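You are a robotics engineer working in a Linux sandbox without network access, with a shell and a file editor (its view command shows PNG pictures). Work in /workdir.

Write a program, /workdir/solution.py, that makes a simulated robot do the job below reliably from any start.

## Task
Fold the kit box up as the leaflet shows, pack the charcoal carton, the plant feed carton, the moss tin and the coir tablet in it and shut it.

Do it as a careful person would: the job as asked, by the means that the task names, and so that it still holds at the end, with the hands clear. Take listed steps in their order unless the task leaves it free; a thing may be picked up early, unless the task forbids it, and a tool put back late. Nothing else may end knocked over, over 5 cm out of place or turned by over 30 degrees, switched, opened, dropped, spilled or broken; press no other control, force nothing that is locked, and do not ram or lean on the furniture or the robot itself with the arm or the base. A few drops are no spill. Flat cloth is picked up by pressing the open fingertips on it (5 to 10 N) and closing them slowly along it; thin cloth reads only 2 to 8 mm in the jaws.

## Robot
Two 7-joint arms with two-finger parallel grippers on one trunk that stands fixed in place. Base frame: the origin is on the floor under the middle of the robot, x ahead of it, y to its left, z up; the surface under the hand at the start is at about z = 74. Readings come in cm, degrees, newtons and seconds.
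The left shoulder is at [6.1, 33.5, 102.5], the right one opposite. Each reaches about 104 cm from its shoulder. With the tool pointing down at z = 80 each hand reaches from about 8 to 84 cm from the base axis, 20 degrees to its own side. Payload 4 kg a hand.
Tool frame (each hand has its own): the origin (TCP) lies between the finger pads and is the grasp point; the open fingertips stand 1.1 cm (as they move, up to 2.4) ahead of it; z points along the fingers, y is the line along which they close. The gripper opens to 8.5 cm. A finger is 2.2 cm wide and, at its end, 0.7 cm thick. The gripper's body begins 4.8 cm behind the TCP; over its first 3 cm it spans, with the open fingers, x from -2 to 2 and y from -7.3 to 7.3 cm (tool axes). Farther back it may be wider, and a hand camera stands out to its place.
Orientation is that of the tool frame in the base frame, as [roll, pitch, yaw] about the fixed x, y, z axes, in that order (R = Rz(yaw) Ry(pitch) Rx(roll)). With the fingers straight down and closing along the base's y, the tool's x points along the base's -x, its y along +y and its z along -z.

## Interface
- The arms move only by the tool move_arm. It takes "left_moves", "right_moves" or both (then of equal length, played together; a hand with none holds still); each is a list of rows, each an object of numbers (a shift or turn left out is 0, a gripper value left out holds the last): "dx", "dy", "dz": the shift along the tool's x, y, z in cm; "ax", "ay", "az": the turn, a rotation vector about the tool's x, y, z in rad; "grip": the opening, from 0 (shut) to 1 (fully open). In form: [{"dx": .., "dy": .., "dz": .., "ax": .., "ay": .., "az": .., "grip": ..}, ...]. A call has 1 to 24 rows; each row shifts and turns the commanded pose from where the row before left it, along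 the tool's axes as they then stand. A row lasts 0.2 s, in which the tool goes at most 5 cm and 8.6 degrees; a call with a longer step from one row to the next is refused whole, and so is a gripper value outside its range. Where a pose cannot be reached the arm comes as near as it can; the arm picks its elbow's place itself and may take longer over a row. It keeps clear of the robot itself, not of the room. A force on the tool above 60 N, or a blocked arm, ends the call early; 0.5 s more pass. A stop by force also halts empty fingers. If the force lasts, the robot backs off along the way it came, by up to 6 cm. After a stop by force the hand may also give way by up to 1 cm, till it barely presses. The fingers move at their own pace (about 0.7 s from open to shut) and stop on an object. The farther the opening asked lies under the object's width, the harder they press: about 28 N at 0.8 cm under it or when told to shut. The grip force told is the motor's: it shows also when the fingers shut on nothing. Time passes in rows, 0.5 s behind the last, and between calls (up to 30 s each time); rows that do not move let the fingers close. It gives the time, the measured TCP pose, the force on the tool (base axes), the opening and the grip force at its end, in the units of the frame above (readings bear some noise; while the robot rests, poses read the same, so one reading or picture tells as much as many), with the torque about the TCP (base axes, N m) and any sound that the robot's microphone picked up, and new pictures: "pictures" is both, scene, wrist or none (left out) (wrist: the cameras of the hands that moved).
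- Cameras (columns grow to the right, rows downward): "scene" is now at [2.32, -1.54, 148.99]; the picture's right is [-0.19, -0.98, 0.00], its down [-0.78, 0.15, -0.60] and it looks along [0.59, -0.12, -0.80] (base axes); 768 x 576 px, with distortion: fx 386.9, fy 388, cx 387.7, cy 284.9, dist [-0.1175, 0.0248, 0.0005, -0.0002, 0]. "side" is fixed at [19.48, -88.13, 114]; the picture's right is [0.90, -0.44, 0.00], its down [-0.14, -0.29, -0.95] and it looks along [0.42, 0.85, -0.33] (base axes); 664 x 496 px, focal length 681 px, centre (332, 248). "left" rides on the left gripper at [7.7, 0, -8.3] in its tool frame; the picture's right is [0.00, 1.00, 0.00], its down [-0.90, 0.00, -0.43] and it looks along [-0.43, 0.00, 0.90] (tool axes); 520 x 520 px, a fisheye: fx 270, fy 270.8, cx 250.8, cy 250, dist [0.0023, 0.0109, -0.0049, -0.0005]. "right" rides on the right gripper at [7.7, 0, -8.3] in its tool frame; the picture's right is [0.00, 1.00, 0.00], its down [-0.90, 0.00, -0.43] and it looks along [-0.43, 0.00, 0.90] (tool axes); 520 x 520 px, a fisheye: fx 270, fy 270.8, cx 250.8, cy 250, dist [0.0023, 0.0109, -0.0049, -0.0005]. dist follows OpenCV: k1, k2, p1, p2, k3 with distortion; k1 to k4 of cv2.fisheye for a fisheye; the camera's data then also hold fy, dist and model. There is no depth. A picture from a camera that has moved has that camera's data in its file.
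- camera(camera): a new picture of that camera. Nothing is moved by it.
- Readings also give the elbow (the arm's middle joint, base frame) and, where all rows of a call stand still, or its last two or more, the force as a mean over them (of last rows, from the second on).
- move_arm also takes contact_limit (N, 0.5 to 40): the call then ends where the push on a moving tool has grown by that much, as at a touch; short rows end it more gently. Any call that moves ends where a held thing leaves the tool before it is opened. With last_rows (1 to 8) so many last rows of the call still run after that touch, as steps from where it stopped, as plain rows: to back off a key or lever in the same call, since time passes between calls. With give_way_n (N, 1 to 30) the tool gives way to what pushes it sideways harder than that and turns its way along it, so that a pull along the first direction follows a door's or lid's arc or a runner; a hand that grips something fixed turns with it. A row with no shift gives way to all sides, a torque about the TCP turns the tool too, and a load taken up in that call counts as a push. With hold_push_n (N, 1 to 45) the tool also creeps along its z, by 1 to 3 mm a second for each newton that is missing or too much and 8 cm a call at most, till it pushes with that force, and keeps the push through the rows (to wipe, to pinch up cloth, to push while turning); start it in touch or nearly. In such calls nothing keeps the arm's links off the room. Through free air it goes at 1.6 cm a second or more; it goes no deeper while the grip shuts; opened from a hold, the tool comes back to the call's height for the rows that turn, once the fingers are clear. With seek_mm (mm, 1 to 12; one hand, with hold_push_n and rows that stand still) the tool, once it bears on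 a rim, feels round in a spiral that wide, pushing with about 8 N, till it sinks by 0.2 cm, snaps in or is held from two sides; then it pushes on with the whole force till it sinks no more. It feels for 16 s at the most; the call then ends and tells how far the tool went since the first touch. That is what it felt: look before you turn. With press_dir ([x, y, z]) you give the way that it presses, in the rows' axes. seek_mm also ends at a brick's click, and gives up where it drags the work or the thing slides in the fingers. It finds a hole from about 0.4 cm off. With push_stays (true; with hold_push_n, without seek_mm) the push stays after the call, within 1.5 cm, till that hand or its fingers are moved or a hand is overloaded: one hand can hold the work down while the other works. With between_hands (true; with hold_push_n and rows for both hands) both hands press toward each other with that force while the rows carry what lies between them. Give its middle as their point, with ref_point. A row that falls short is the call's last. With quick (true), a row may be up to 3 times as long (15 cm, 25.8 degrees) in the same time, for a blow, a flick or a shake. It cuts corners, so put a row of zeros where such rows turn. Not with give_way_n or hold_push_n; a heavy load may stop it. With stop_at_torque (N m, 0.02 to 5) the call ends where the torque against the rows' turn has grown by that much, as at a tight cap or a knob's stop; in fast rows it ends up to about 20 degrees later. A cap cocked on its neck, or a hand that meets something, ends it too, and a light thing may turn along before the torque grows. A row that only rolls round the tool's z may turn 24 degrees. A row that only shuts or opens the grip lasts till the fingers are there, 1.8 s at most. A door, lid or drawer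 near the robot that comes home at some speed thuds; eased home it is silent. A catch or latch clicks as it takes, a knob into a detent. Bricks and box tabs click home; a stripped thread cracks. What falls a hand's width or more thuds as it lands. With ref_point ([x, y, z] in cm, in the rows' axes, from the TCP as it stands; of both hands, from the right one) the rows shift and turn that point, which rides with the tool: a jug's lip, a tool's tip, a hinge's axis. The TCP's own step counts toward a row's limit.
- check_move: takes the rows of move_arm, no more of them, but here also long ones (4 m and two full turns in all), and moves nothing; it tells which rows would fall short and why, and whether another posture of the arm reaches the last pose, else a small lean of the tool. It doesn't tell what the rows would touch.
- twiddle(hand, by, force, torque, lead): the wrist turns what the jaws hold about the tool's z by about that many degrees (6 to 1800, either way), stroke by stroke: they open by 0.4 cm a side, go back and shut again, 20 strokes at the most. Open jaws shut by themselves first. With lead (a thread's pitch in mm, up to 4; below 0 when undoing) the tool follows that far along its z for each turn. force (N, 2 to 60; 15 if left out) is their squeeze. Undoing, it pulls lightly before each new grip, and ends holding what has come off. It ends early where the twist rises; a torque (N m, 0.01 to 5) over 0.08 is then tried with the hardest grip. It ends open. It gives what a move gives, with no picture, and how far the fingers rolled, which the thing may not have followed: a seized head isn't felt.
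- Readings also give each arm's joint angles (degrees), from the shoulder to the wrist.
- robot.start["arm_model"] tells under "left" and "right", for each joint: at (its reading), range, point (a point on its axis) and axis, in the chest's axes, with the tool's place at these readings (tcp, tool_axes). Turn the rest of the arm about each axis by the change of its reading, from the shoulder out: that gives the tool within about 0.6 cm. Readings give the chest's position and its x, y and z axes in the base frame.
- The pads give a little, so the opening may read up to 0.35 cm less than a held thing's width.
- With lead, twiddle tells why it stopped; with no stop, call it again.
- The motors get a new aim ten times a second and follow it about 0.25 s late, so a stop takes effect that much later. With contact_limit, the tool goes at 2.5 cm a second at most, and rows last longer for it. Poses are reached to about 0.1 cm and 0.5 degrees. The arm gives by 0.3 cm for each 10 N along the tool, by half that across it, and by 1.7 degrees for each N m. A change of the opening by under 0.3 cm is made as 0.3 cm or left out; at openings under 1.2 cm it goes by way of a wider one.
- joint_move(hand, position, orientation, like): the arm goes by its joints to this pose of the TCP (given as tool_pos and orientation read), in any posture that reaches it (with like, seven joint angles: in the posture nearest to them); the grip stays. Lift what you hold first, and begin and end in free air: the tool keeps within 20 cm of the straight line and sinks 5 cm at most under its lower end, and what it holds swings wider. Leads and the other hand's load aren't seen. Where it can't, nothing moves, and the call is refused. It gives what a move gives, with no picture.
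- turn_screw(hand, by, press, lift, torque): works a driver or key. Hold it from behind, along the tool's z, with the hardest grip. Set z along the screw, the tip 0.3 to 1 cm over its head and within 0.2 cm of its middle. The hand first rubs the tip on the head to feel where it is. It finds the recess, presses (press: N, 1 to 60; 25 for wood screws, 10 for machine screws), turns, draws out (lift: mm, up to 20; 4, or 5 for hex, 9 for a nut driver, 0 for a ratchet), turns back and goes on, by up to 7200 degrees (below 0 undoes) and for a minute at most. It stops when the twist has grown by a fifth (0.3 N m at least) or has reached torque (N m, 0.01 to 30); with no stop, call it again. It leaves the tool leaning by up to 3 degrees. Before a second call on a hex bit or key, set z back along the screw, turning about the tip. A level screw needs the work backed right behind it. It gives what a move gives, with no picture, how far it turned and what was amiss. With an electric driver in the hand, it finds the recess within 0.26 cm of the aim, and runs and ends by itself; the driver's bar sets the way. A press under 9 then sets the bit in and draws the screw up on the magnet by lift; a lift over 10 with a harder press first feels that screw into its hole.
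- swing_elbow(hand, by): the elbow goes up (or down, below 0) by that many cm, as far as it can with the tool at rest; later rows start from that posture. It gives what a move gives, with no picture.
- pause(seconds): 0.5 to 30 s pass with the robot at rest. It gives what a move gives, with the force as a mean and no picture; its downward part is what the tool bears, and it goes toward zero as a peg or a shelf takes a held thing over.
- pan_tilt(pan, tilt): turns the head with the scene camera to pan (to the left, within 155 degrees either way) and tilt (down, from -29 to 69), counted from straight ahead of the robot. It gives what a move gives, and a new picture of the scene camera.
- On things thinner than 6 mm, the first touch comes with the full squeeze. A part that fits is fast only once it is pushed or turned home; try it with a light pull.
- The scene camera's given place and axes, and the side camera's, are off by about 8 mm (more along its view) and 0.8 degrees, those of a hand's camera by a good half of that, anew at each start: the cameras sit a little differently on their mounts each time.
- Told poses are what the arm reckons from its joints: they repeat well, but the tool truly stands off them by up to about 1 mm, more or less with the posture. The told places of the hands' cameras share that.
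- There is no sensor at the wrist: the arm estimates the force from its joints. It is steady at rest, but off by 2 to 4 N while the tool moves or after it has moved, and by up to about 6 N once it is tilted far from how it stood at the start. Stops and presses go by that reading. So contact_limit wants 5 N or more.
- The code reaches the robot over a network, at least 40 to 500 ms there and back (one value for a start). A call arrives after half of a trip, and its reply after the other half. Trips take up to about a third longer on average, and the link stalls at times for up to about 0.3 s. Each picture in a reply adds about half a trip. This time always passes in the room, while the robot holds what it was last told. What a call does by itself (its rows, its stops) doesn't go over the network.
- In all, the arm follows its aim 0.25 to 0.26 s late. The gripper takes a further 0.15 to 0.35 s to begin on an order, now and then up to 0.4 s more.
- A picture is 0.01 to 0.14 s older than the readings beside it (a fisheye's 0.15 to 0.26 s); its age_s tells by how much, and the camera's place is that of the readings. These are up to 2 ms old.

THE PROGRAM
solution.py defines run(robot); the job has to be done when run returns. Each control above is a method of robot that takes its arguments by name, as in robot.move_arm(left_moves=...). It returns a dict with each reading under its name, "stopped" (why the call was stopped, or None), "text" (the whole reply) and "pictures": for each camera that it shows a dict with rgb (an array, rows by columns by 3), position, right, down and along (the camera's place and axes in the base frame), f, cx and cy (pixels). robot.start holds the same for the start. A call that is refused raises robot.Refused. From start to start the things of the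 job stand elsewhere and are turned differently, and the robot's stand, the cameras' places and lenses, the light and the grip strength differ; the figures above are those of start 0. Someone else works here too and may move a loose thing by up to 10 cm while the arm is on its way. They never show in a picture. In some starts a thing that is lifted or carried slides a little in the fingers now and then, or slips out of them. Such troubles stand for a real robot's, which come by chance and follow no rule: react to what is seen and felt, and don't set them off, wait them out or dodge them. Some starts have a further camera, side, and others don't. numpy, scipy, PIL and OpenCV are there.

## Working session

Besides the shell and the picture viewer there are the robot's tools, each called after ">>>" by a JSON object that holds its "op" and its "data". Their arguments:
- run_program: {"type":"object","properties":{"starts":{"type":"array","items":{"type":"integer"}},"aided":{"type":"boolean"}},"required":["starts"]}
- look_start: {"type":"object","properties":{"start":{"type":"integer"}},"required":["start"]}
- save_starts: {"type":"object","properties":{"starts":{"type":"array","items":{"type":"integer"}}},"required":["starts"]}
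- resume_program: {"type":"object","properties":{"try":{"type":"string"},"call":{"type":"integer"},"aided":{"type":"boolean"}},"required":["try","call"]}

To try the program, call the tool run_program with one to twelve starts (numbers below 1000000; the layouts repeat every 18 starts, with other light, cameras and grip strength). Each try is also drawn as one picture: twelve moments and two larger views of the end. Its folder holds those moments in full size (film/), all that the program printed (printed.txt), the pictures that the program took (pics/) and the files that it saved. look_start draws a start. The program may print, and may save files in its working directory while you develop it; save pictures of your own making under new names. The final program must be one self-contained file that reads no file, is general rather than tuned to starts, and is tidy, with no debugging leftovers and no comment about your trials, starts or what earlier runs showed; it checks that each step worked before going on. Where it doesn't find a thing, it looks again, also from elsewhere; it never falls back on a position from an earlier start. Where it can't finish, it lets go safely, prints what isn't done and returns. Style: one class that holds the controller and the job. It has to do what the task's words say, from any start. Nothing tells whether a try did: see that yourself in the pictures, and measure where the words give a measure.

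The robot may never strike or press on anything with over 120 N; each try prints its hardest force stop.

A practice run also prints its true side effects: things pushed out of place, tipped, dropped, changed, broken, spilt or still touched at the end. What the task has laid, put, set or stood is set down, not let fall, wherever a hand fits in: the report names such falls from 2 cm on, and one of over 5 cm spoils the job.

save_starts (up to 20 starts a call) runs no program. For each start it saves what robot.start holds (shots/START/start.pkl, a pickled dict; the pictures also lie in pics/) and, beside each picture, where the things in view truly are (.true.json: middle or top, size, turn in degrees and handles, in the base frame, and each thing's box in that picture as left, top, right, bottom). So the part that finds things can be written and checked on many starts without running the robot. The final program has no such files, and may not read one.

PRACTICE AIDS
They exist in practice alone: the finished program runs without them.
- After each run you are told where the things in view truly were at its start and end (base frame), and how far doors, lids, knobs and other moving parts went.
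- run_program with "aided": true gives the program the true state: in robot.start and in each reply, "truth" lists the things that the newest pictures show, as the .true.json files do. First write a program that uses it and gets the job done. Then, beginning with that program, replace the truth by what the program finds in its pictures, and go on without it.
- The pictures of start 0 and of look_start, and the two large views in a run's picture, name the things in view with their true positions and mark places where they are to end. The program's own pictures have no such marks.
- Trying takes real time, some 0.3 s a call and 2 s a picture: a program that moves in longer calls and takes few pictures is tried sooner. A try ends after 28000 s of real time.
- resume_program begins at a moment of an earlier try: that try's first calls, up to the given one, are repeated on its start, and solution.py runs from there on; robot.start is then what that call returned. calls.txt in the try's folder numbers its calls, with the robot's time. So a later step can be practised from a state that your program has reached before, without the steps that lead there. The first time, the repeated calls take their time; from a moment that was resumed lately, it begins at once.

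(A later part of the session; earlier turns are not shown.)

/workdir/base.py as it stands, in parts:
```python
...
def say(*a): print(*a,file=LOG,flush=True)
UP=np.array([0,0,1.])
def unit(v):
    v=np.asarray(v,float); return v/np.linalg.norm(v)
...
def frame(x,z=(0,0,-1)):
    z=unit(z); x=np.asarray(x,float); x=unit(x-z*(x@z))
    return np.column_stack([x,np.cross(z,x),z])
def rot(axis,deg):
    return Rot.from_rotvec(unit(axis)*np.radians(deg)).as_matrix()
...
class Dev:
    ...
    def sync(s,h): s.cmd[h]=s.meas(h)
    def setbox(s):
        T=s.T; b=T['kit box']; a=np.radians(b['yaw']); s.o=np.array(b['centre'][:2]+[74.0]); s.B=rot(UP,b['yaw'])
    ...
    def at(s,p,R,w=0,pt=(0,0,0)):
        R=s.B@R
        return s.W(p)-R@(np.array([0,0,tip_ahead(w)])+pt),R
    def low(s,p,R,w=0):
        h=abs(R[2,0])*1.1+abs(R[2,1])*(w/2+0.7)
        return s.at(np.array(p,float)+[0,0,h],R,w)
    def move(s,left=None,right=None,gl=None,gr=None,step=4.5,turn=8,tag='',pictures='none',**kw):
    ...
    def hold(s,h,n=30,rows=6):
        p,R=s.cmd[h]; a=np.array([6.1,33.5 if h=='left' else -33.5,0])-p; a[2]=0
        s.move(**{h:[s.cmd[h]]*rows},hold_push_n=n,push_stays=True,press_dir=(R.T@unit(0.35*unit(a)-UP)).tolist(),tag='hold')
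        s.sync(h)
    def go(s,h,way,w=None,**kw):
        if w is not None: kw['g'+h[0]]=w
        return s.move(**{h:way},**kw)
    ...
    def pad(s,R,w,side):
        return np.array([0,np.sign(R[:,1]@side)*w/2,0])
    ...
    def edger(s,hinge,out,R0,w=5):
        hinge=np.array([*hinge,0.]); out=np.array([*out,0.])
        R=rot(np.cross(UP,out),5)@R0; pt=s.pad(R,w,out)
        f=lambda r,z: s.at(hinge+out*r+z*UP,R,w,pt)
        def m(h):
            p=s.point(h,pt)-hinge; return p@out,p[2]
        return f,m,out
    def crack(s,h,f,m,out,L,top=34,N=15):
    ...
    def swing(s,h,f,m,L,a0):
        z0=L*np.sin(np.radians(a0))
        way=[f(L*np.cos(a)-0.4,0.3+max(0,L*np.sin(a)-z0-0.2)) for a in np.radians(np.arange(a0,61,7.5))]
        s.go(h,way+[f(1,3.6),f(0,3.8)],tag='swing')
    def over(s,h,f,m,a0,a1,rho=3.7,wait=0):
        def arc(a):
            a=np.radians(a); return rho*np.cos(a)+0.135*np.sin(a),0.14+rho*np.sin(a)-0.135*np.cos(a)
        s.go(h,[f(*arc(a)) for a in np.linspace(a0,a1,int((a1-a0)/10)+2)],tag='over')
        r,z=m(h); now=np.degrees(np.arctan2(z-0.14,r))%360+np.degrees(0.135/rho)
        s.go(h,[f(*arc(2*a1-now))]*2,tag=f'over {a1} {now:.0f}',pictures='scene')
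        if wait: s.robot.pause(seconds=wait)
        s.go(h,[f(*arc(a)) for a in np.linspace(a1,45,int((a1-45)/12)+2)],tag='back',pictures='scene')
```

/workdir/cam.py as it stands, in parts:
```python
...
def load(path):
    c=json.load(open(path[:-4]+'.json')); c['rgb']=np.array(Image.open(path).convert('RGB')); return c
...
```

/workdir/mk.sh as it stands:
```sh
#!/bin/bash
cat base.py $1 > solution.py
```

View /workdir/tmp/a.png

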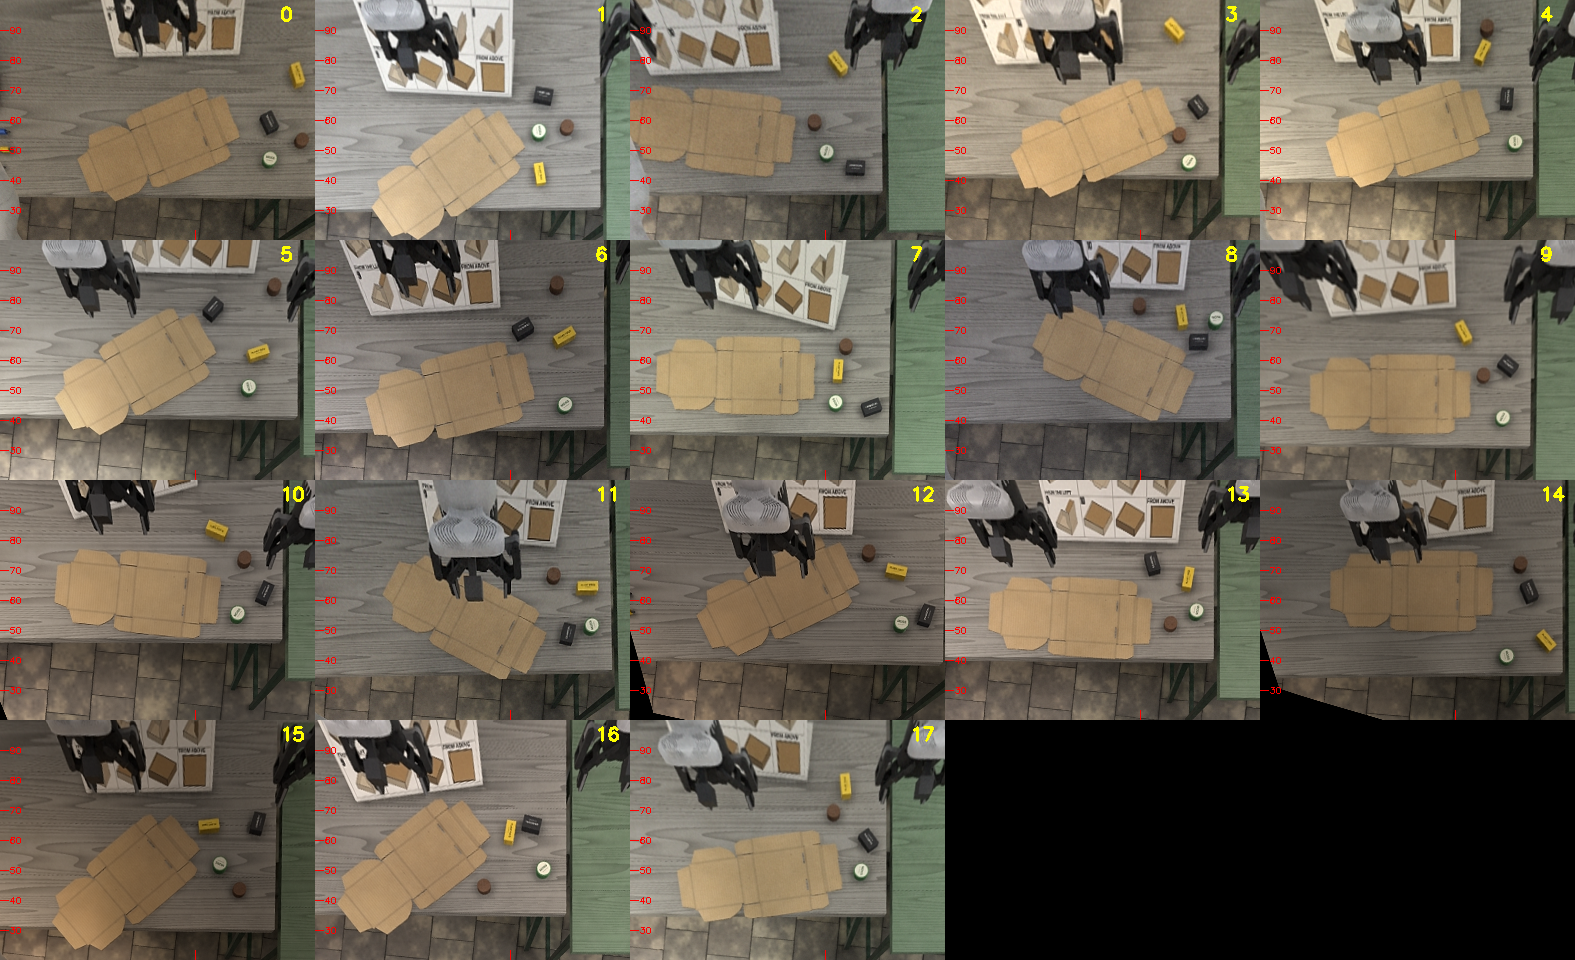

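```bash
cd /workdir
cat > e2.py <<'E'
def run(robot):
    d=Dev(robot); d.setbox()
    H=rot([1,0,0],30)@frame([-1,0,0])
    P0=frame([0,1,0]); w=5
    d.move(left=d.low([8,10,20],P0),gl=w,gr=0,tag='pre');d.move(left=d.low([12,4,10],P0))
    d.move(right=[d.low([0,-4,8],H),d.low([0,-4,0.3],H)],tag='pre')
    d.hold('right',35)
    for sg in (1,-1):
        f,m,out=d.edger((8.14*sg,4),(sg,0),P0)
        d.crack('left',f,m,out,5.16)
        d.swing('left',f,m,5.16,12)
        for a,wait in ((143,10),(143,20),(143,30),(143,60),(143,120)) if sg>0 else ((143,0),(143,0),(143,0),(143,90)):
            d.over('left',f,m,60,a,wait=wait)
        d.go('left',f(3,8))
        d.go('left',d.at([0,12,10],P0,w),tag='up')
    d.go('left',d.at([-8,12,12],P0),tag='later',pictures='scene')
E
python3 - <<'E'
s=open('base.py').read()
s=s.replace("        if wait: s.robot.pause(seconds=wait)\n","        s.wait(wait)\n")
s+='''    def wait(s,t):
        while t>0: s.r=s.robot.pause(seconds=min(t,30)); t-=30
'''
open('base.py','w').write(s)
E
./mk.sh e2.py
```

```text
(no output)
```

>>> {"op": "run_program", "data": {"starts": [9], "aided": true}}

```text
start 9: the program ran to its end; ended at 436 s after 63 calls; force stops 0; side effects: kit box is still touched; picture: runs/014_start9/film.png
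truly, at the start (base frame, cm): kit box middle [48.0, 14.9, 74.1], turned 0.0 degrees; charcoal carton middle [57.2, -17.0, 75.0], turned 52.0 degrees; kit box inside top [48.0, 15.1, 74.3], turned 0.0 degrees; plant feed carton middle [67.8, -2.1, 75.0], turned 29.0 degrees; moss tin middle [39.6, -15.4, 75.0], turned -25.0 degrees; coir tablet middle [53.9, -8.9, 74.9], turned -6.0 degrees; kit box back wall middle [48.0, 26.1, 74.1], turned to -0.0 degrees (shut 90.0, open 0.0); kit box left back ear middle [37.3, 26.0, 74.1], turned to 0.0 degrees (shut 90.0, open 0.0); kit box right back ear middle [58.7, 26.1, 74.1], turned to 0.0 degrees (shut 90.0, open 0.0); kit box lid middle [47.9, 36.8, 74.1], turned to 0.0 degrees (shut 90.0, open 0.0); kit box left lid wing middle [38.3, 37.1, 74.1], turned to 0.0 degrees (shut 90.0, open 0.0); kit box right lid wing middle [57.6, 37.2, 74.1], turned to 0.0 degrees (shut 90.0, open 0.0); kit box left side middle [37.3, 14.8, 74.1], turned to -0.0 degrees (shut 90.0, open 0.0); kit box right side middle [58.7, 14.9, 74.1], turned to -0.0 degrees (shut 90.0, open 0.0); kit box inner wall middle [48.1, -2.1, 74.1], turned to -0.0 degrees (shut 90.0, open 0.0); kit box wall top middle [48.1, 0.8, 74.1], turned to -0.0 degrees (shut 90.0, open 0.0)
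truly, at the end (base frame, cm): kit box middle [48.2, 14.9, 74.1], turned 0.0 degrees; charcoal carton middle [57.2, -17.0, 75.0], turned 52.0 degrees; kit box inside top [48.2, 15.1, 74.3], turned 0.0 degrees; plant feed carton middle [67.8, -2.1, 75.0], turned 29.0 degrees; moss tin middle [39.6, -15.4, 75.0], turned -25.0 degrees; coir tablet middle [53.9, -8.9, 74.9], turned -6.0 degrees; kit box front wall middle [48.2, 3.7, 74.2], turned to 0.1 degrees (shut 90.0, open 0.0); kit box wall top middle [48.2, 0.8, 74.2], turned to -0.0 degrees (shut 90.0, open 0.0); kit box left side middle [39.7, 14.9, 76.7], turned to 83.2 degrees (shut 90.0, open 0.0); kit box right side middle [56.8, 15.0, 76.7], turned to 80.1 degrees (shut 90.0, open 0.0); kit box left front ear middle [39.7, 3.6, 76.7], turned to -0.7 degrees (shut 90.0, open 0.0); kit box right front ear middle [56.9, 3.7, 76.7], turned to -1.2 degrees (shut 90.0, open 0.0); kit box left back ear middle [39.7, 26.1, 76.7], turned to -0.7 degrees (shut 90.0, open 0.0); kit box inner wall middle [48.2, -2.0, 74.2], turned to -0.0 degrees (shut 90.0, open 0.0); kit box back wall middle [48.1, 26.2, 74.1], turned to 0.1 degrees (shut 90.0, open 0.0); kit box left lid wing middle [38.4, 37.2, 74.2], turned to 0.0 degrees (shut 90.0, open 0.0)
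truly, parts that move: kit box back wall turns from 90 (shut) to 0 (open) degrees: -0 at the start, -0 to 0.1 on the way, 0.1 at the end; kit box left back ear turns from 90 (shut) to 0 (open) degrees: 0 at the start, -10.6 to 0.2 on the way, -0.7 at the end; kit box right back ear turns from 90 (shut) to 0 (open) degrees: 0 at the start, -2.2 to 0.1 on the way, -1.2 at the end; kit box lid turns from 90 (shut) to 0 (open) degrees: 0 at the start, -0.1 to 0 on the way, -0.1 at the end; kit box left lid wing turns from 90 (shut) to 0 (open) degrees: 0 at the start, 0 to 0 on the way, 0 at the end; kit box right lid wing turns from 90 (shut) to 0 (open) degrees: 0 at the start, 0 to 0 on the way, 0 at the end; kit box left side turns from 90 (shut) to 0 (open) degrees: -0 at the start, -0 to 139.7 on the way, 83.2 at the end; kit box right side turns from 90 (shut) to 0 (open) degrees: -0 at the start, -0 to 135.5 on the way, 80.1 at the end
```

```bash
cd /workdir; ./lg | cut -c1-150 | grep -v "s over:"
```

```text
8s pre: L [8.01, 9.98, 20.45] w5.0 e0.14/0 Fl[-3, 1, 0] R [-4.65, -30.33, 30.24] w0.0 e0.02/0 Fr[-2, -2, 0]
9s : L [11.98, 4.02, 10.49] w5.0 e0.18/0 Fl[-1, 0, -1] Fr[0, -1, -1]
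12s pre: Fl[0, 0, -2] R [-0.02, -3.99, 0.65] w0.0 e0.02/0 Fr[-1, -2, 2]
14s hold: Fl[0, 0, -2] R [-0.04, -4.05, 0.33] w0.0 e0.38/2 Fr[-1, -1, 37]
15s pre: L [11.75, 3.97, 1.5] w5.0 e0.28/0 Fl[-1, 0, 0] Fr[-1, -2, 38]
16s low: L [11.63, 3.94, 0.16] w5.1 e0.22/0 Fl[-2, 1, 6] Fr[-1, -1, 38]
18s edge: L [10.57, 4.03, 0.18] w5.2 e0.57/1 Fl[8, 0, 2] Fr[-1, -2, 38]
19s edge: L [10.35, 4.12, 0.17] w5.2 e0.82/1 Fl[12, 1, 0] Fr[-4, -5, 38]
20s edge: L [10.23, 4.2, 0.21] w5.2 e0.95/1 Fl[14, 2, 0] Fr[-5, -4, 37]
22s crack: L [9.34, 4.21, 2.89] w5.2 e0.89/1 Fl[11, 5, 2] Fr[-5, -4, 38]
       RS=33 box [-0.2, 0.0, 0.1] y1.0 t0
24s off: L [12.01, 4.01, 0.47] w5.0 e0.11/0 Fl[2, 2, 0] Fr[-5, -4, 37]
       RS=11 box [-0.2, 0.0, 0.1] y1.0 t0
26s swing: L [5.84, 4.01, 4.15] w5.1 e0.22/0 Fl[4, 4, 1] Fr[-5, -5, 39]
30s over 143 139: L [2.78, 3.95, 2.8] w5.1 e0.37/1 Fl[1, 0, 6] Fr[-5, -5, 39]
       RBE=-1 RFE=-1 RS=135 box [-0.2, 0.0, 0.1] y1.0 t0
43s back: L [8.33, 3.99, 2.83] w5.0 e0.06/0 Fl[-2, 2, 0] Fr[-6, -5, 39]
       RBE=-1 RFE=-1 RS=80 box [-0.2, 0.0, 0.1] y1.0 t0
46s over 143 141: L [2.78, 3.98, 2.84] w5.1 e0.27/0 Fl[1, 2, 6] Fr[-5, -5, 39]
       RBE=-1 RFE=-1 RS=135 box [-0.2, 0.0, 0.1] y1.0 t0
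70s back: L [8.34, 4.04, 2.78] w5.0 e0.12/0 Fl[0, 0, 2] Fr[-5, -5, 39]
       RBE=-1 RFE=-1 RS=80 box [-0.2, 0.0, 0.1] y1.0 t0
73s over 143 141: L [2.75, 3.97, 2.83] w5.1 e0.22/0 Fl[2, 1, 6] Fr[-5, -4, 39]
       RBE=-1 RFE=-1 RS=135 box [-0.2, 0.0, 0.1] y1.0 t0
106s back: L [8.35, 4.02, 2.85] w5.0 e0.04/0 Fl[-1, 0, 1] Fr[-5, -4, 38]
       RBE=-1 RFE=-1 RS=80 box [-0.2, 0.0, 0.1] y1.0 t0
110s over 143 141: L [2.77, 3.95, 2.84] w5.1 e0.26/0 Fl[1, 2, 5] Fr[-5, -4, 39]
       RBE=-1 RFE=-1 RS=135 box [-0.2, 0.0, 0.1] y1.0 t0
174s back: L [8.34, 4.06, 2.77] w5.0 e0.13/0 Fl[-1, 1, 1] Fr[-5, -4, 38]
       RBE=-1 RFE=-1 RS=80 box [-0.2, 0.0, 0.1] y1.0 t0
177s over 143 141: L [2.77, 3.98, 2.81] w5.1 e0.20/0 Fl[1, 0, 6] Fr[-5, -4, 38]
       RBE=-2 RFE=-2 RS=135 box [-0.2, 0.0, 0.1] y1.0 t0
302s back: L [8.29, 3.99, 2.77] w5.0 e0.13/0 Fl[-2, 1, 2] Fr[-4, -4, 38]
       RBE=-1 RFE=-1 RS=80 box [-0.2, 0.0, 0.1] y2.0 t0
303s : L [8.57, 4.01, 8.21] w5.0 e0.08/0 Fl[-3, 1, 0] Fr[-4, -4, 38]
305s up: L [0.11, 12.01, 9.88] w5.0 e0.17/0 Fl[-2, 1, 0] Fr[-4, -3, 38]
307s pre: L [-11.85, 4.02, 1.16] w5.0 e0.08/0 Fl[-1, 2, -1] Fr[-4, -3, 38]
308s low: L [-11.47, 3.93, 0.2] w5.1 e0.23/0 Fl[-2, 4, 7] Fr[-4, -4, 38]
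309s edge: L [-10.94, 3.97, 0.16] w5.3 e0.88/2 Fl[-14, 1, 7] Fr[-4, -3, 38]
312s crack: L [-10.0, 4.16, 2.58] w5.2 e0.91/2 Fl[-12, 3, 1] Fr[-1, -3, 38]
       LS=29 RFE=-1 RS=80 box [0.0, 0.0, 0.1] y1.0 t0
313s off: L [-12.06, 3.98, 0.5] w5.0 e0.06/0 Fl[0, 1, 2] Fr[-1, -3, 38]
       LS=9 RFE=-1 RS=80 box [0.0, 0.0, 0.1] y1.0 t0
316s swing: L [-5.82, 3.93, 4.05] w5.1 e0.16/1 Fl[-8, 1, 1] Fr[-1, -3, 38]
319s over 143 139: L [-2.78, 3.95, 2.76] w5.2 e0.30/1 Fl[-9, 5, 8] Fr[-1, -3, 38]
       LBE=-8 LFE=-8 LS=139 RBE=-1 RFE=-1 RS=80 box [0.1, 0.0, 0.1] y0.0 t0
322s back: L [-8.32, 3.95, 2.86] w5.0 e0.07/0 Fl[0, 1, 1] Fr[-1, -3, 38]
       LBE=-1 LFE=-1 LS=73 RBE=-1 RFE=-1 RS=80 box [0.1, 0.0, 0.1] y0.0 t0
325s over 143 139: L [-2.73, 3.95, 2.79] w5.2 e0.27/1 Fl[-6, 2, 7] Fr[-1, -3, 38]
       LBE=-9 LFE=-9 LS=139 RBE=-1 RFE=-1 RS=80 box [0.1, 0.0, 0.1] y0.0 t0
328s back: L [-8.34, 3.95, 2.83] w5.0 e0.07/0 Fl[1, 0, -1] Fr[-1, -3, 38]
       LBE=-1 LFE=-1 LS=78 RBE=-1 RFE=-1 RS=80 box [0.1, 0.0, 0.1] y0.0 t0
332s over 143 140: L [-2.72, 3.93, 2.77] w5.1 e0.25/1 Fl[-6, 3, 9] Fr[-1, -3, 38]
       LBE=-9 LFE=-9 LS=139 RBE=-1 RFE=-1 RS=80 box [0.1, 0.0, 0.1] y0.0 t0
334s back: L [-8.31, 3.93, 2.84] w5.0 e0.09/0 Fl[0, 0, 0] Fr[-1, -3, 38]
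       LBE=-1 LFE=-1 LS=80 RBE=-1 RFE=-1 RS=80 box [0.1, 0.0, 0.1] y0.0 t0
338s over 143 139: L [-2.73, 3.95, 2.79] w5.1 e0.28/1 Fl[-7, 2, 6] Fr[-1, -3, 38]
       LBE=-9 LFE=-9 LS=139 RBE=-1 RFE=-1 RS=80 box [0.1, 0.0, 0.1] y0.0 t0
432s back: L [-8.33, 3.98, 2.85] w5.0 e0.05/0 Fl[1, 2, -1] Fr[0, -3, 38]
       LBE=-1 LFE=-1 LS=83 RBE=-1 RFE=-1 RS=80 box [0.2, 0.0, 0.1] y0.0 t0
433s : L [-8.6, 3.96, 8.28] w5.0 e0.08/0 Fl[-2, 2, 0] Fr[0, -3, 38]
435s up: L [0.09, 11.93, 9.92] w5.0 e0.15/0 Fl[-1, 1, 0] Fr[0, -3, 38]
436s later: L [-7.92, 12.0, 12.24] w5.0 e0.10/0 Fl[0, 1, -2] Fr[0, -3, 38]
       LBE=-1 LFE=-1 LS=83 RFE=-1 RS=80 box [0.2, 0.0, 0.1] y0.0 t0
```

```bash
cd /workdir
python3 - <<'E'
s=open('base.py').read()
s+='''    def plane(s,hinge,out,R0):
        hinge=np.array([*hinge,0.]); out=np.array([*out,0.])
        def f(r,z,tilt=5,w=5,finger=1):
            R=rot(np.cross(UP,out),tilt)@R0
            return s.at(hinge+out*r+z*UP,R,w,s.pad(R,w,out)*finger)
        return f
    def pin(s,h,u,v,lean=30,n=35):
        H=rot([1,0,0],lean if h=='right' else -lean)@frame([1,0,0])
        s.go(h,[s.low([u,v,9],H),s.low([u,v,0.4],H)],w=0,tag='pin'); s.hold(h,n)
    def unpin(s,h,to):
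        p,R=s.cmd[h]; s.go(h,[(p+8*UP,R),to],tag='unpin'); s.sync(h)
    def ear(s,h,su,sv,top=145,rho=3.4,z=3.2,wait=7):
        R=frame([0,sv,0])
        def f(a,z=z,gap=0):
            a=np.radians(a); e=np.array([-su*np.sin(a),sv*np.cos(a),0]); n=np.array([su*np.cos(a),sv*np.sin(a),0])
            return s.at(np.array([su*(8.14+0.1*z),sv*8.31,z])+rho*e+n*(0.135+gap+0.9*abs(n[0])+1.1*abs(n[1])),R)
        s.go(h,[f(0,7.5,1),f(0,z,1)],w=0,tag='ear pre'); s.sync(h)
        s.go(h,[f(a) for a in np.linspace(0,top,13)],tag='ear',pictures='scene'); s.wait(wait)
        s.go(h,[f(a) for a in np.linspace(top,55,6)]+[f(55,7.5)],tag='ear back',pictures='scene')
'''
open('base.py','w').write(s)
E
cat > steps.py <<'E'
def sides(d):
    P0=frame([0,1,0]); w=5
    d.move(left=d.low([8,10,20],P0),gl=w,gr=0,tag='pre');d.move(left=d.low([12,4,10],P0))
    d.pin('right',0,-4)
    for sg in (1,-1):
        f,m,out=d.edger((8.14*sg,4),(sg,0),P0)
        d.crack('left',f,m,out,5.16)
        d.swing('left',f,m,5.16,12)
        d.over('left',f,m,60,146,wait=6)
        d.go('left',f(3,9))
def ears(d):
    for su in (-1,1): d.ear('left',su,1)
    d.go('left',d.at([0,12,14],frame([1,0,0])))
    d.unpin('right',d.at([0,-14,12],frame([1,0,0])))
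    d.pin('left',0,2)
    for su in (-1,1): d.ear('right',su,-1)
def front(d):
    h='right'; R0=frame([1,0,0]); L=10.8
    f,m,out=d.edger((-1,-8.65),(0,-1),R0); g=d.plane((-1,-8.65),(0,-1),R0)
    d.crack(h,f,m,out,L,top=30,N=9)
    P=lambda r,a:(r*np.cos(np.radians(a)),0.14+r*np.sin(np.radians(a)))
    d.go(h,[g(L+1.3,0.6,30),g(L-1.2,0.6,30)]+[g(*P(L-1.8,a),30) for a in range(10,100,10)],tag='raise',pictures='scene')
    d.wait(3)
    d.go(h,[g(*P(L-1.8,a),30) for a in range(80,20,-15)]+[g(L+4,4,45)],tag='release',pictures='scene')
    def B(b,rho=3.3):
        e=lambda a:np.array([np.cos(np.radians(a)),np.sin(np.radians(a))])
        return np.array([0,5.26])+0.68*e(90+b/2)+rho*e(90+b)+0.135*e(b)
    d.go(h,[g(L,5,45,5.5,-1)]+[g(*P(9.1,a),45,5.5,-1) for a in range(35,91,11)],w=5.5,tag='B up',pictures='scene')
    d.go(h,[g(*B(b),45,5.5,-1) for b in range(0,91,10)],tag='B over',pictures='scene')
    A=np.array([0.135,1.96])
    for b in (105,120,135,150,165,180):
        k=B(b)-A; w=np.linalg.norm(k)
        d.go(h,g(*A,np.degrees(np.arctan2(k[1],-k[0])),w,1),w=w,tag=f'V {b}',pictures='scene' if b in (135,165,180) else 'none')
    d.go(h,[d.cmd[h]]*4,w=0,tag='squeeze',pictures='both')
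    d.wait(2)
    d.go(h,[d.cmd[h]]*4,w=3,tag='open',pictures='scene')
    p,R=d.cmd[h]; d.go(h,(p+8*UP,R),tag='up',pictures='both')
E
cat > e3.py <<'E'
def run(robot):
    d=Dev(robot); d.setbox()
    sides(d); ears(d); front(d)
E
cat > mk.sh <<'E'
#!/bin/bash
cat base.py steps.py $1 > solution.py
E
./mk.sh e3.py
```

```text
(no output)
```

>>> {"op": "run_program", "data": {"starts": [9], "aided": true}}

```text
start 9: the program ran to its end; ended at 178 s after 70 calls; force stops 0; side effects: kit box is still touched; picture: runs/015_start9/film.png
truly, at the start (base frame, cm): kit box middle [48.0, 14.9, 74.1], turned 0.0 degrees; charcoal carton middle [57.2, -17.0, 75.0], turned 52.0 degrees; kit box inside top [48.0, 15.1, 74.3], turned 0.0 degrees; plant feed carton middle [67.8, -2.1, 75.0], turned 29.0 degrees; moss tin middle [39.6, -15.4, 75.0], turned -25.0 degrees; coir tablet middle [53.9, -8.9, 74.9], turned -6.0 degrees; kit box back wall middle [48.0, 26.1, 74.1], turned to -0.0 degrees (shut 90.0, open 0.0); kit box left back ear middle [37.3, 26.0, 74.1], turned to 0.0 degrees (shut 90.0, open 0.0); kit box right back ear middle [58.7, 26.1, 74.1], turned to 0.0 degrees (shut 90.0, open 0.0); kit box lid middle [47.9, 36.8, 74.1], turned to 0.0 degrees (shut 90.0, open 0.0); kit box left lid wing middle [38.3, 37.1, 74.1], turned to 0.0 degrees (shut 90.0, open 0.0); kit box right lid wing middle [57.6, 37.2, 74.1], turned to 0.0 degrees (shut 90.0, open 0.0); kit box left side middle [37.3, 14.8, 74.1], turned to -0.0 degrees (shut 90.0, open 0.0); kit box right side middle [58.7, 14.9, 74.1], turned to -0.0 degrees (shut 90.0, open 0.0); kit box inner wall middle [48.1, -2.1, 74.1], turned to -0.0 degrees (shut 90.0, open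 0.0); kit box wall top middle [48.1, 0.8, 74.1], turned to -0.0 degrees (shut 90.0, open 0.0)
truly, at the end (base frame, cm): kit box middle [47.4, 14.6, 74.1], turned 2.0 degrees; charcoal carton middle [57.2, -17.0, 75.0], turned 52.0 degrees; kit box inside top [47.4, 14.8, 74.3], turned 2.0 degrees; plant feed carton middle [67.8, -2.1, 75.0], turned 29.0 degrees; moss tin middle [39.6, -15.4, 75.0], turned -25.0 degrees; coir tablet middle [53.9, -8.9, 74.9], turned -6.0 degrees; kit box back wall middle [47.1, 25.8, 74.2], turned to 0.4 degrees (shut 90.0, open 0.0); kit box left side middle [39.0, 14.3, 76.7], turned to 83.5 degrees (shut 90.0, open 0.0); kit box right side middle [55.6, 14.9, 76.7], turned to 87.9 degrees (shut 90.0, open 0.0); kit box left back ear middle [38.5, 25.5, 76.7], turned to -3.0 degrees (shut 90.0, open 0.0); kit box right back ear middle [55.9, 26.0, 76.7], turned to -11.7 degrees (shut 90.0, open 0.0); kit box front wall middle [47.8, 3.4, 74.1], turned to -0.0 degrees (shut 90.0, open 0.0); kit box left front ear middle [39.4, 3.1, 76.7], turned to 1.2 degrees (shut 90.0, open 0.0); kit box wall top middle [47.9, 0.5, 74.2], turned to 4.2 degrees (shut 90.0, open 0.0); kit box right front ear middle [56.4, 3.7, 76.7], turned to -7.1 degrees (shut 90.0, open 0.0); kit box inner wall middle [47.9, -2.3, 74.3], turned to -1.5 degrees (shut 90.0, open 0.0)
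truly, parts that move: kit box back wall turns from 90 (shut) to 0 (open) degrees: -0 at the start, -0 to 0.7 on the way, 0.4 at the end; kit box left back ear turns from 90 (shut) to 0 (open) degrees: 0 at the start, -16.6 to 0.1 on the way, -3 at the end; kit box right back ear turns from 90 (shut) to 0 (open) degrees: 0 at the start, -32.6 to 0 on the way, -11.7 at the end; kit box lid turns from 90 (shut) to 0 (open) degrees: 0 at the start, 0 to 0 on the way, -0 at the end; kit box left lid wing turns from 90 (shut) to 0 (open) degrees: 0 at the start, 0 to 0.1 on the way, 0.1 at the end; kit box right lid wing turns from 90 (shut) to 0 (open) degrees: 0 at the start, 0 to 0.2 on the way, 0.2 at the end; kit box left side turns from 90 (shut) to 0 (open) degrees: -0 at the start, -0 to 142.2 on the way, 83.5 at the end; kit box right side turns from 90 (shut) to 0 (open) degrees: -0 at the start, -0 to 148 on the way, 87.9 at the end
```

```bash
cd /workdir; ./lg | cut -c1-190 | grep -v "s over:" | tail -n +10
```

```text
26s crack: L [9.4, 4.12, 2.9] w5.2 e0.93/1 Fl[13, 5, 1] Fr[-4, -4, 38]
       RS=33 box [-0.2, 0.0, 0.1] y1.0 t0
27s off: L [12.13, 3.98, 0.57] w5.0 e0.05/0 Fl[0, 1, 0] Fr[-4, -4, 38]
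       RS=11 box [-0.2, 0.0, 0.1] y1.0 t0
30s swing: L [5.87, 3.96, 4.25] w5.1 e0.30/1 Fl[4, 2, 1] Fr[-4, -4, 38]
33s over 146 140: L [2.77, 3.9, 2.72] w5.1 e0.57/1 Fl[2, 2, 11] Fr[-4, -3, 38]
       RBE=-3 RFE=-3 RS=136 box [-0.2, 0.0, 0.1] y1.0 t0
42s back: L [8.36, 3.96, 2.84] w5.0 e0.06/0 Fl[-1, 2, 0] Fr[-4, -4, 38]
       RBE=-1 RFE=-1 RS=80 box [-0.2, 0.0, 0.1] y1.0 t0
44s : L [8.74, 3.96, 9.06] w5.0 e0.19/0 Fl[-1, 0, 0] Fr[-4, -4, 38]
46s pre: L [-11.8, 3.92, 1.11] w5.0 e0.14/0 Fl[0, 1, 0] Fr[-4, -4, 38]
47s low: L [-11.53, 3.91, 0.21] w5.1 e0.24/0 Fl[-3, 1, 8] Fr[-4, -3, 37]
49s edge: L [-10.87, 3.94, 0.15] w5.2 e0.82/1 Fl[-14, -1, 9] Fr[-4, -3, 37]
51s crack: L [-9.88, 4.14, 2.58] w5.2 e0.80/1 Fl[-12, 4, 0] Fr[-2, -2, 38]
       LS=29 RFE=-1 RS=80 box [0.1, 0.0, 0.1] y0.0 t0
53s off: L [-12.03, 3.97, 0.5] w5.0 e0.08/0 Fl[0, 2, 2] Fr[-2, -2, 38]
       LS=8 RFE=-1 RS=80 box [0.1, 0.0, 0.1] y0.0 t0
55s swing: L [-5.83, 3.99, 4.01] w5.1 e0.16/1 Fl[-4, 1, 3] Fr[-1, -2, 38]
58s over 146 141: L [-2.56, 3.93, 2.69] w5.2 e0.40/0 Fl[-7, 2, 11] Fr[-1, -2, 37]
       LBE=-12 LFE=-12 LS=141 RBE=-1 RFE=-1 RS=80 box [0.2, 0.0, 0.1] y0.0 t0
68s back: L [-8.26, 3.9, 2.89] w5.0 e0.14/0 Fl[-2, 2, 2] Fr[-1, -2, 38]
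       LBE=-4 LFE=-5 LS=84 RBE=-1 RFE=-1 RS=80 box [0.2, 0.0, 0.1] y0.0 t0
70s : L [-8.6, 3.99, 9.28] w5.0 e0.07/0 Fl[0, 1, 1] Fr[-1, -2, 38]
71s ear pre: L [-10.67, 11.68, 4.08] w0.0 e0.90/1 Fl[-8, 1, 24] Fr[0, -2, 37]
74s ear: L [-5.18, 6.84, 2.47] w0.0 e0.87/1 Fl[-5, 5, 7] Fr[0, -4, 38]
       FW=1 LBE=-12 LFE=-13 LS=141 RBE=-1 RFE=-1 RS=80 box [0.5, -0.2, 0.1] y-2.0 t0
84s ear back: L [-6.71, 11.64, 6.63] w0.0 e0.92/1 Fl[1, 0, -2] Fr[1, -3, 38]
       FW=1 LBE=-1 LFE=-5 LS=85 RFE=-1 RS=80 box [0.5, -0.2, 0.1] y-2.0 t0
86s ear pre: L [12.07, 11.8, 3.93] w0.0 e1.69/1 Fl[5, 0, 22] Fr[1, -4, 38]
89s ear: L [5.0, 6.79, 2.59] w0.0 e0.77/1 Fl[8, 6, 13] Fr[-4, -7, 39]
       LBE=-1 LFE=-5 LS=83 RBE=-16 RFE=-16 RS=143 box [-0.1, -0.4, 0.1] y1.0 t0
98s ear back: L [5.84, 11.65, 5.94] w0.0 e1.92/1 Fl[0, 2, 0] Fr[-2, -4, 37]
       LFE=-5 LS=83 RBE=-8 RFE=-15 RS=90 box [-0.4, 0.1, 0.1] y3.0 t0
101s : L [-1.04, 12.05, 12.59] w0.0 e1.72/1 Fl[0, 1, -2] Fr[-3, -4, 38]
103s unpin: Fl[0, 1, -2] R [-0.45, -14.38, 9.72] w0.0 e2.34/1 Fr[-2, 0, -1]
105s pin: L [-1.3, 2.05, 0.34] w0.0 e1.32/1 Fl[-4, 3, 26] Fr[-2, 0, -1]
107s hold: L [-1.29, 2.04, 0.31] w0.0 e1.34/1 Fl[-3, 3, 40] Fr[-2, 0, -2]
110s ear pre: Fl[-3, 3, 40] R [-10.58, -11.8, 3.24] w0.0 e0.13/0 Fr[-2, 0, -1]
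113s ear: Fl[0, 6, 37] R [-5.3, -6.36, 3.31] w0.0 e0.12/0 Fr[-2, -2, 3]
       IW=1 LBE=-6 LFE=-5 LS=136 RBE=-8 RFE=-15 RS=88 box [-0.2, 0.1, 0.1] y4.0 t0
123s ear back: Fl[0, 5, 38] R [-6.96, -11.59, 7.5] w0.0 e0.06/0 Fr[0, 1, -1]
       IW=1 LBE=-3 LFE=1 LS=84 RBE=-8 RFE=-15 RS=88 box [-0.2, 0.0, 0.1] y4.0 t0
124s ear pre: Fl[0, 5, 37] R [11.17, -11.55, 4.29] w0.0 e1.28/0 Fr[2, -1, 14]
128s ear: Fl[-2, 5, 37] R [5.4, -6.91, 2.64] w0.0 e0.75/1 Fr[5, -5, 8]
       IW=1 LBE=-3 LFE=1 LS=84 RBE=-18 RFE=-18 RS=143 box [-0.4, 0.0, 0.1] y3.0 t0
137s ear back: Fl[-2, 3, 38] R [6.35, -11.61, 6.33] w0.0 e1.33/1 Fr[-2, 1, -1]
       IW=1 LBE=-3 LFE=1 LS=84 RBE=-12 RFE=-7 RS=90 box [-0.6, -0.3, 0.1] y2.0 t0
141s pre: Fl[-2, 2, 38] R [-1.67, -18.07, 0.23] w5.0 e1.20/0 Fr[-1, -1, 2]
142s low: Fl[-2, 3, 38] R [-1.16, -17.75, 0.21] w5.1 e0.28/1 Fr[-4, -2, 6]
143s edge: Fl[-2, 3, 38] R [-0.94, -17.01, 0.17] w5.2 e0.82/2 Fr[-4, -13, 8]
146s crack: Fl[-2, 2, 38] R [-0.94, -14.49, 5.66] w5.0 e0.08/0 Fr[-1, 0, -1]
       IW=-2 LBE=-3 LFE=1 LS=84 RBE=-12 RFE=-7 RS=88 WT=5 box [-0.6, -0.3, 0.1] y2.0 t0
147s off: Fl[-2, 3, 38] R [-0.98, -18.27, 0.49] w5.0 e0.04/0 Fr[-2, -1, -1]
       IW=-2 LBE=-3 LFE=1 LS=84 RBE=-12 RFE=-7 RS=88 WT=5 box [-0.6, -0.3, 0.1] y2.0 t0
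151s raise: Fl[-2, 3, 38] R [-0.98, -6.39, 10.36] w5.0 e0.11/0 Fr[-1, -4, 2]
       IW=-2 LBE=-3 LFE=1 LS=84 RBE=-12 RFE=-7 RS=88 WT=4 box [-0.6, -0.3, 0.1] y2.0 t0
157s release: Fl[-2, 2, 38] R [-0.94, -21.59, 5.71] w5.0 e0.13/0 Fr[-1, -4, -1]
       IW=-2 LBE=-3 LFE=1 LS=84 RBE=-12 RFE=-7 RS=88 WT=4 box [-0.6, -0.3, 0.1] y2.0 t0
160s B up: Fl[-2, 3, 38] R [-0.89, -10.56, 7.24] w5.5 e0.13/0 Fr[0, -4, -1]
       IW=-2 LBE=-3 LFE=1 LS=84 RBE=-12 RFE=-7 RS=88 WT=4 box [-0.6, -0.3, 0.1] y2.0 t0
162s B over: Fl[-2, 2, 38] R [-0.91, -6.76, 3.86] w5.5 e0.14/0 Fr[-1, -2, 2]
       IW=-2 LBE=-3 LFE=1 LS=84 RBE=-12 RFE=-7 RS=88 WT=4 box [-0.6, -0.3, 0.1] y2.0 t0
164s V 105: Fl[-1, 2, 38] R [-0.89, -6.86, 3.4] w4.9 e0.12/0 Fr[-1, -2, 1]
165s V 120: Fl[-2, 2, 38] R [-0.93, -6.99, 2.91] w4.2 e0.11/0 Fr[0, -3, 0]
166s V 135: Fl[-1, 2, 38] R [-0.91, -7.2, 2.57] w3.4 e0.10/0 Fr[-1, -2, 0]
       IW=-2 LBE=-3 LFE=1 LS=84 RBE=-12 RFE=-7 RS=88 WT=4 box [-0.6, -0.3, 0.1] y2.0 t0
167s V 150: Fl[-2, 3, 38] R [-0.91, -7.5, 2.19] w2.6 e0.14/0 Fr[-1, -2, 1]
169s V 165: Fl[-1, 2, 38] R [-0.91, -7.87, 1.95] w1.8 e0.16/0 Fr[-2, 0, 0]
       IW=-2 LBE=-3 LFE=1 LS=84 RBE=-12 RFE=-7 RS=88 WT=4 box [-0.6, -0.3, 0.1] y2.0 t0
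170s V 180: Fl[-1, 2, 38] R [-0.91, -8.32, 1.84] w1.0 e0.15/0 Fr[-2, -1, -1]
       IW=-2 LBE=-3 LFE=1 LS=84 RBE=-12 RFE=-7 RS=88 WT=4 box [-0.6, -0.3, 0.1] y2.0 t0
172s squeeze: Fl[-1, 2, 38] R [-0.95, -8.34, 1.91] w0.0 e0.10/0 Fr[-3, -1, 0]
       IW=-2 LBE=-3 LFE=1 LS=84 RBE=-12 RFE=-7 RS=88 WT=4 box [-0.6, -0.3, 0.1] y2.0 t0
176s open: Fl[-1, 2, 38] R [-0.93, -8.27, 1.92] w3.0 e0.14/0 Fr[-2, -1, 0]
       IW=-2 LBE=-3 LFE=1 LS=84 RBE=-12 RFE=-7 RS=88 WT=4 box [-0.6, -0.3, 0.1] y2.0 t0
178s up: Fl[-1, 2, 37] R [-0.94, -8.25, 9.98] w3.0 e0.10/0 Fr[-2, -1, 0]
       IW=-2 LBE=-3 LFE=1 LS=84 RBE=-12 RFE=-7 RS=88 WT=4 box [-0.6, -0.3, 0.1] y2.0 t0
```

```bash
cd /workdir
python3 - <<'E'
s=open('base.py').read()
i=s.index('    def ear(')
s=s[:i]+'''    def jaw(s,h,w,**kw): s.go(h,s.cmd[h],w=w,tag=kw.pop('tag','jaw'),**kw)
    def ear(s,h,su,sv,top=147,rho=4.3,z=3.0,wait=6):
        E=lambda a:np.array([-su*np.sin(np.radians(a)),sv*np.cos(np.radians(a)),0])
        mid=rot(UP,325 if h=='left' else 35)[:,0]; k=np.sign(mid@s.B@E(top/2))
        def f(a,z=z,w=0.6,u=8.2): return s.at(np.array([su*u,sv*8.31,z])+rho*E(a),frame(k*E(a)),w)
        s.go(h,f(0,7.5,3,8.7),w=3,tag='ear pre'); s.sync(h)
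        s.go(h,f(0,z,3,8.7),tag='ear down'); s.go(h,[f(0)]*3,w=0.6,tag='fork',pictures='scene')
        s.go(h,[f(a) for a in np.linspace(0,top,21)],tag='ear',pictures='scene'); s.wait(wait)
        s.go(h,[f(a) for a in np.linspace(top,85,10)],tag='ear back')
        s.go(h,[f(85,z,2)]*3+[f(85,7.5,2)],w=2,tag='ear off',pictures='scene')
    def push(s,h,way,n,dirn,**kw):
        s.go(h,way,hold_push_n=n,press_dir=(s.cmd[h][1].T@s.B@unit(dirn)).tolist(),**kw)
    def crack2(s,h,f,m,out,L,top=30,N=8):
        s.go(h,[f(L+1,8)],w=5,tag='pre');s.go(h,[f(L+1,1)],tag='pre'); s.sync(h)
        z=-0.15
        s.go(h,[f(L+0.7,z)]*2,tag='low')
        s.push(h,[f(L+0.7,z)]*8,N,-out,tag='edge'); say('   edge',np.round(m(h),2))
        A=np.radians(np.linspace(0,top,21))
        for part in (A[1:8],A[8:15],A[15:]):
            s.push(h,[f(L*np.cos(a)+0.7,z+L*np.sin(a)) for a in part],N,-out,tag='crack',pictures='scene')
        s.sync(h); r,z=m(h)
        s.go(h,[f(r+1,z-0.5),f(L+1.3,z-1),f(L+1.3,1)],tag='off',pictures='scene'); s.sync(h)
'''
open('base.py','w').write(s)
s=open('steps.py').read()
s=s.replace("d.crack(h,f,m,out,L,top=30,N=9)","d.crack2(h,f,m,out,L)").replace("60,146,wait=6","60,144,wait=6")
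open('steps.py','w').write(s)
E
./mk.sh e3.py
```

```text
(no output)
```

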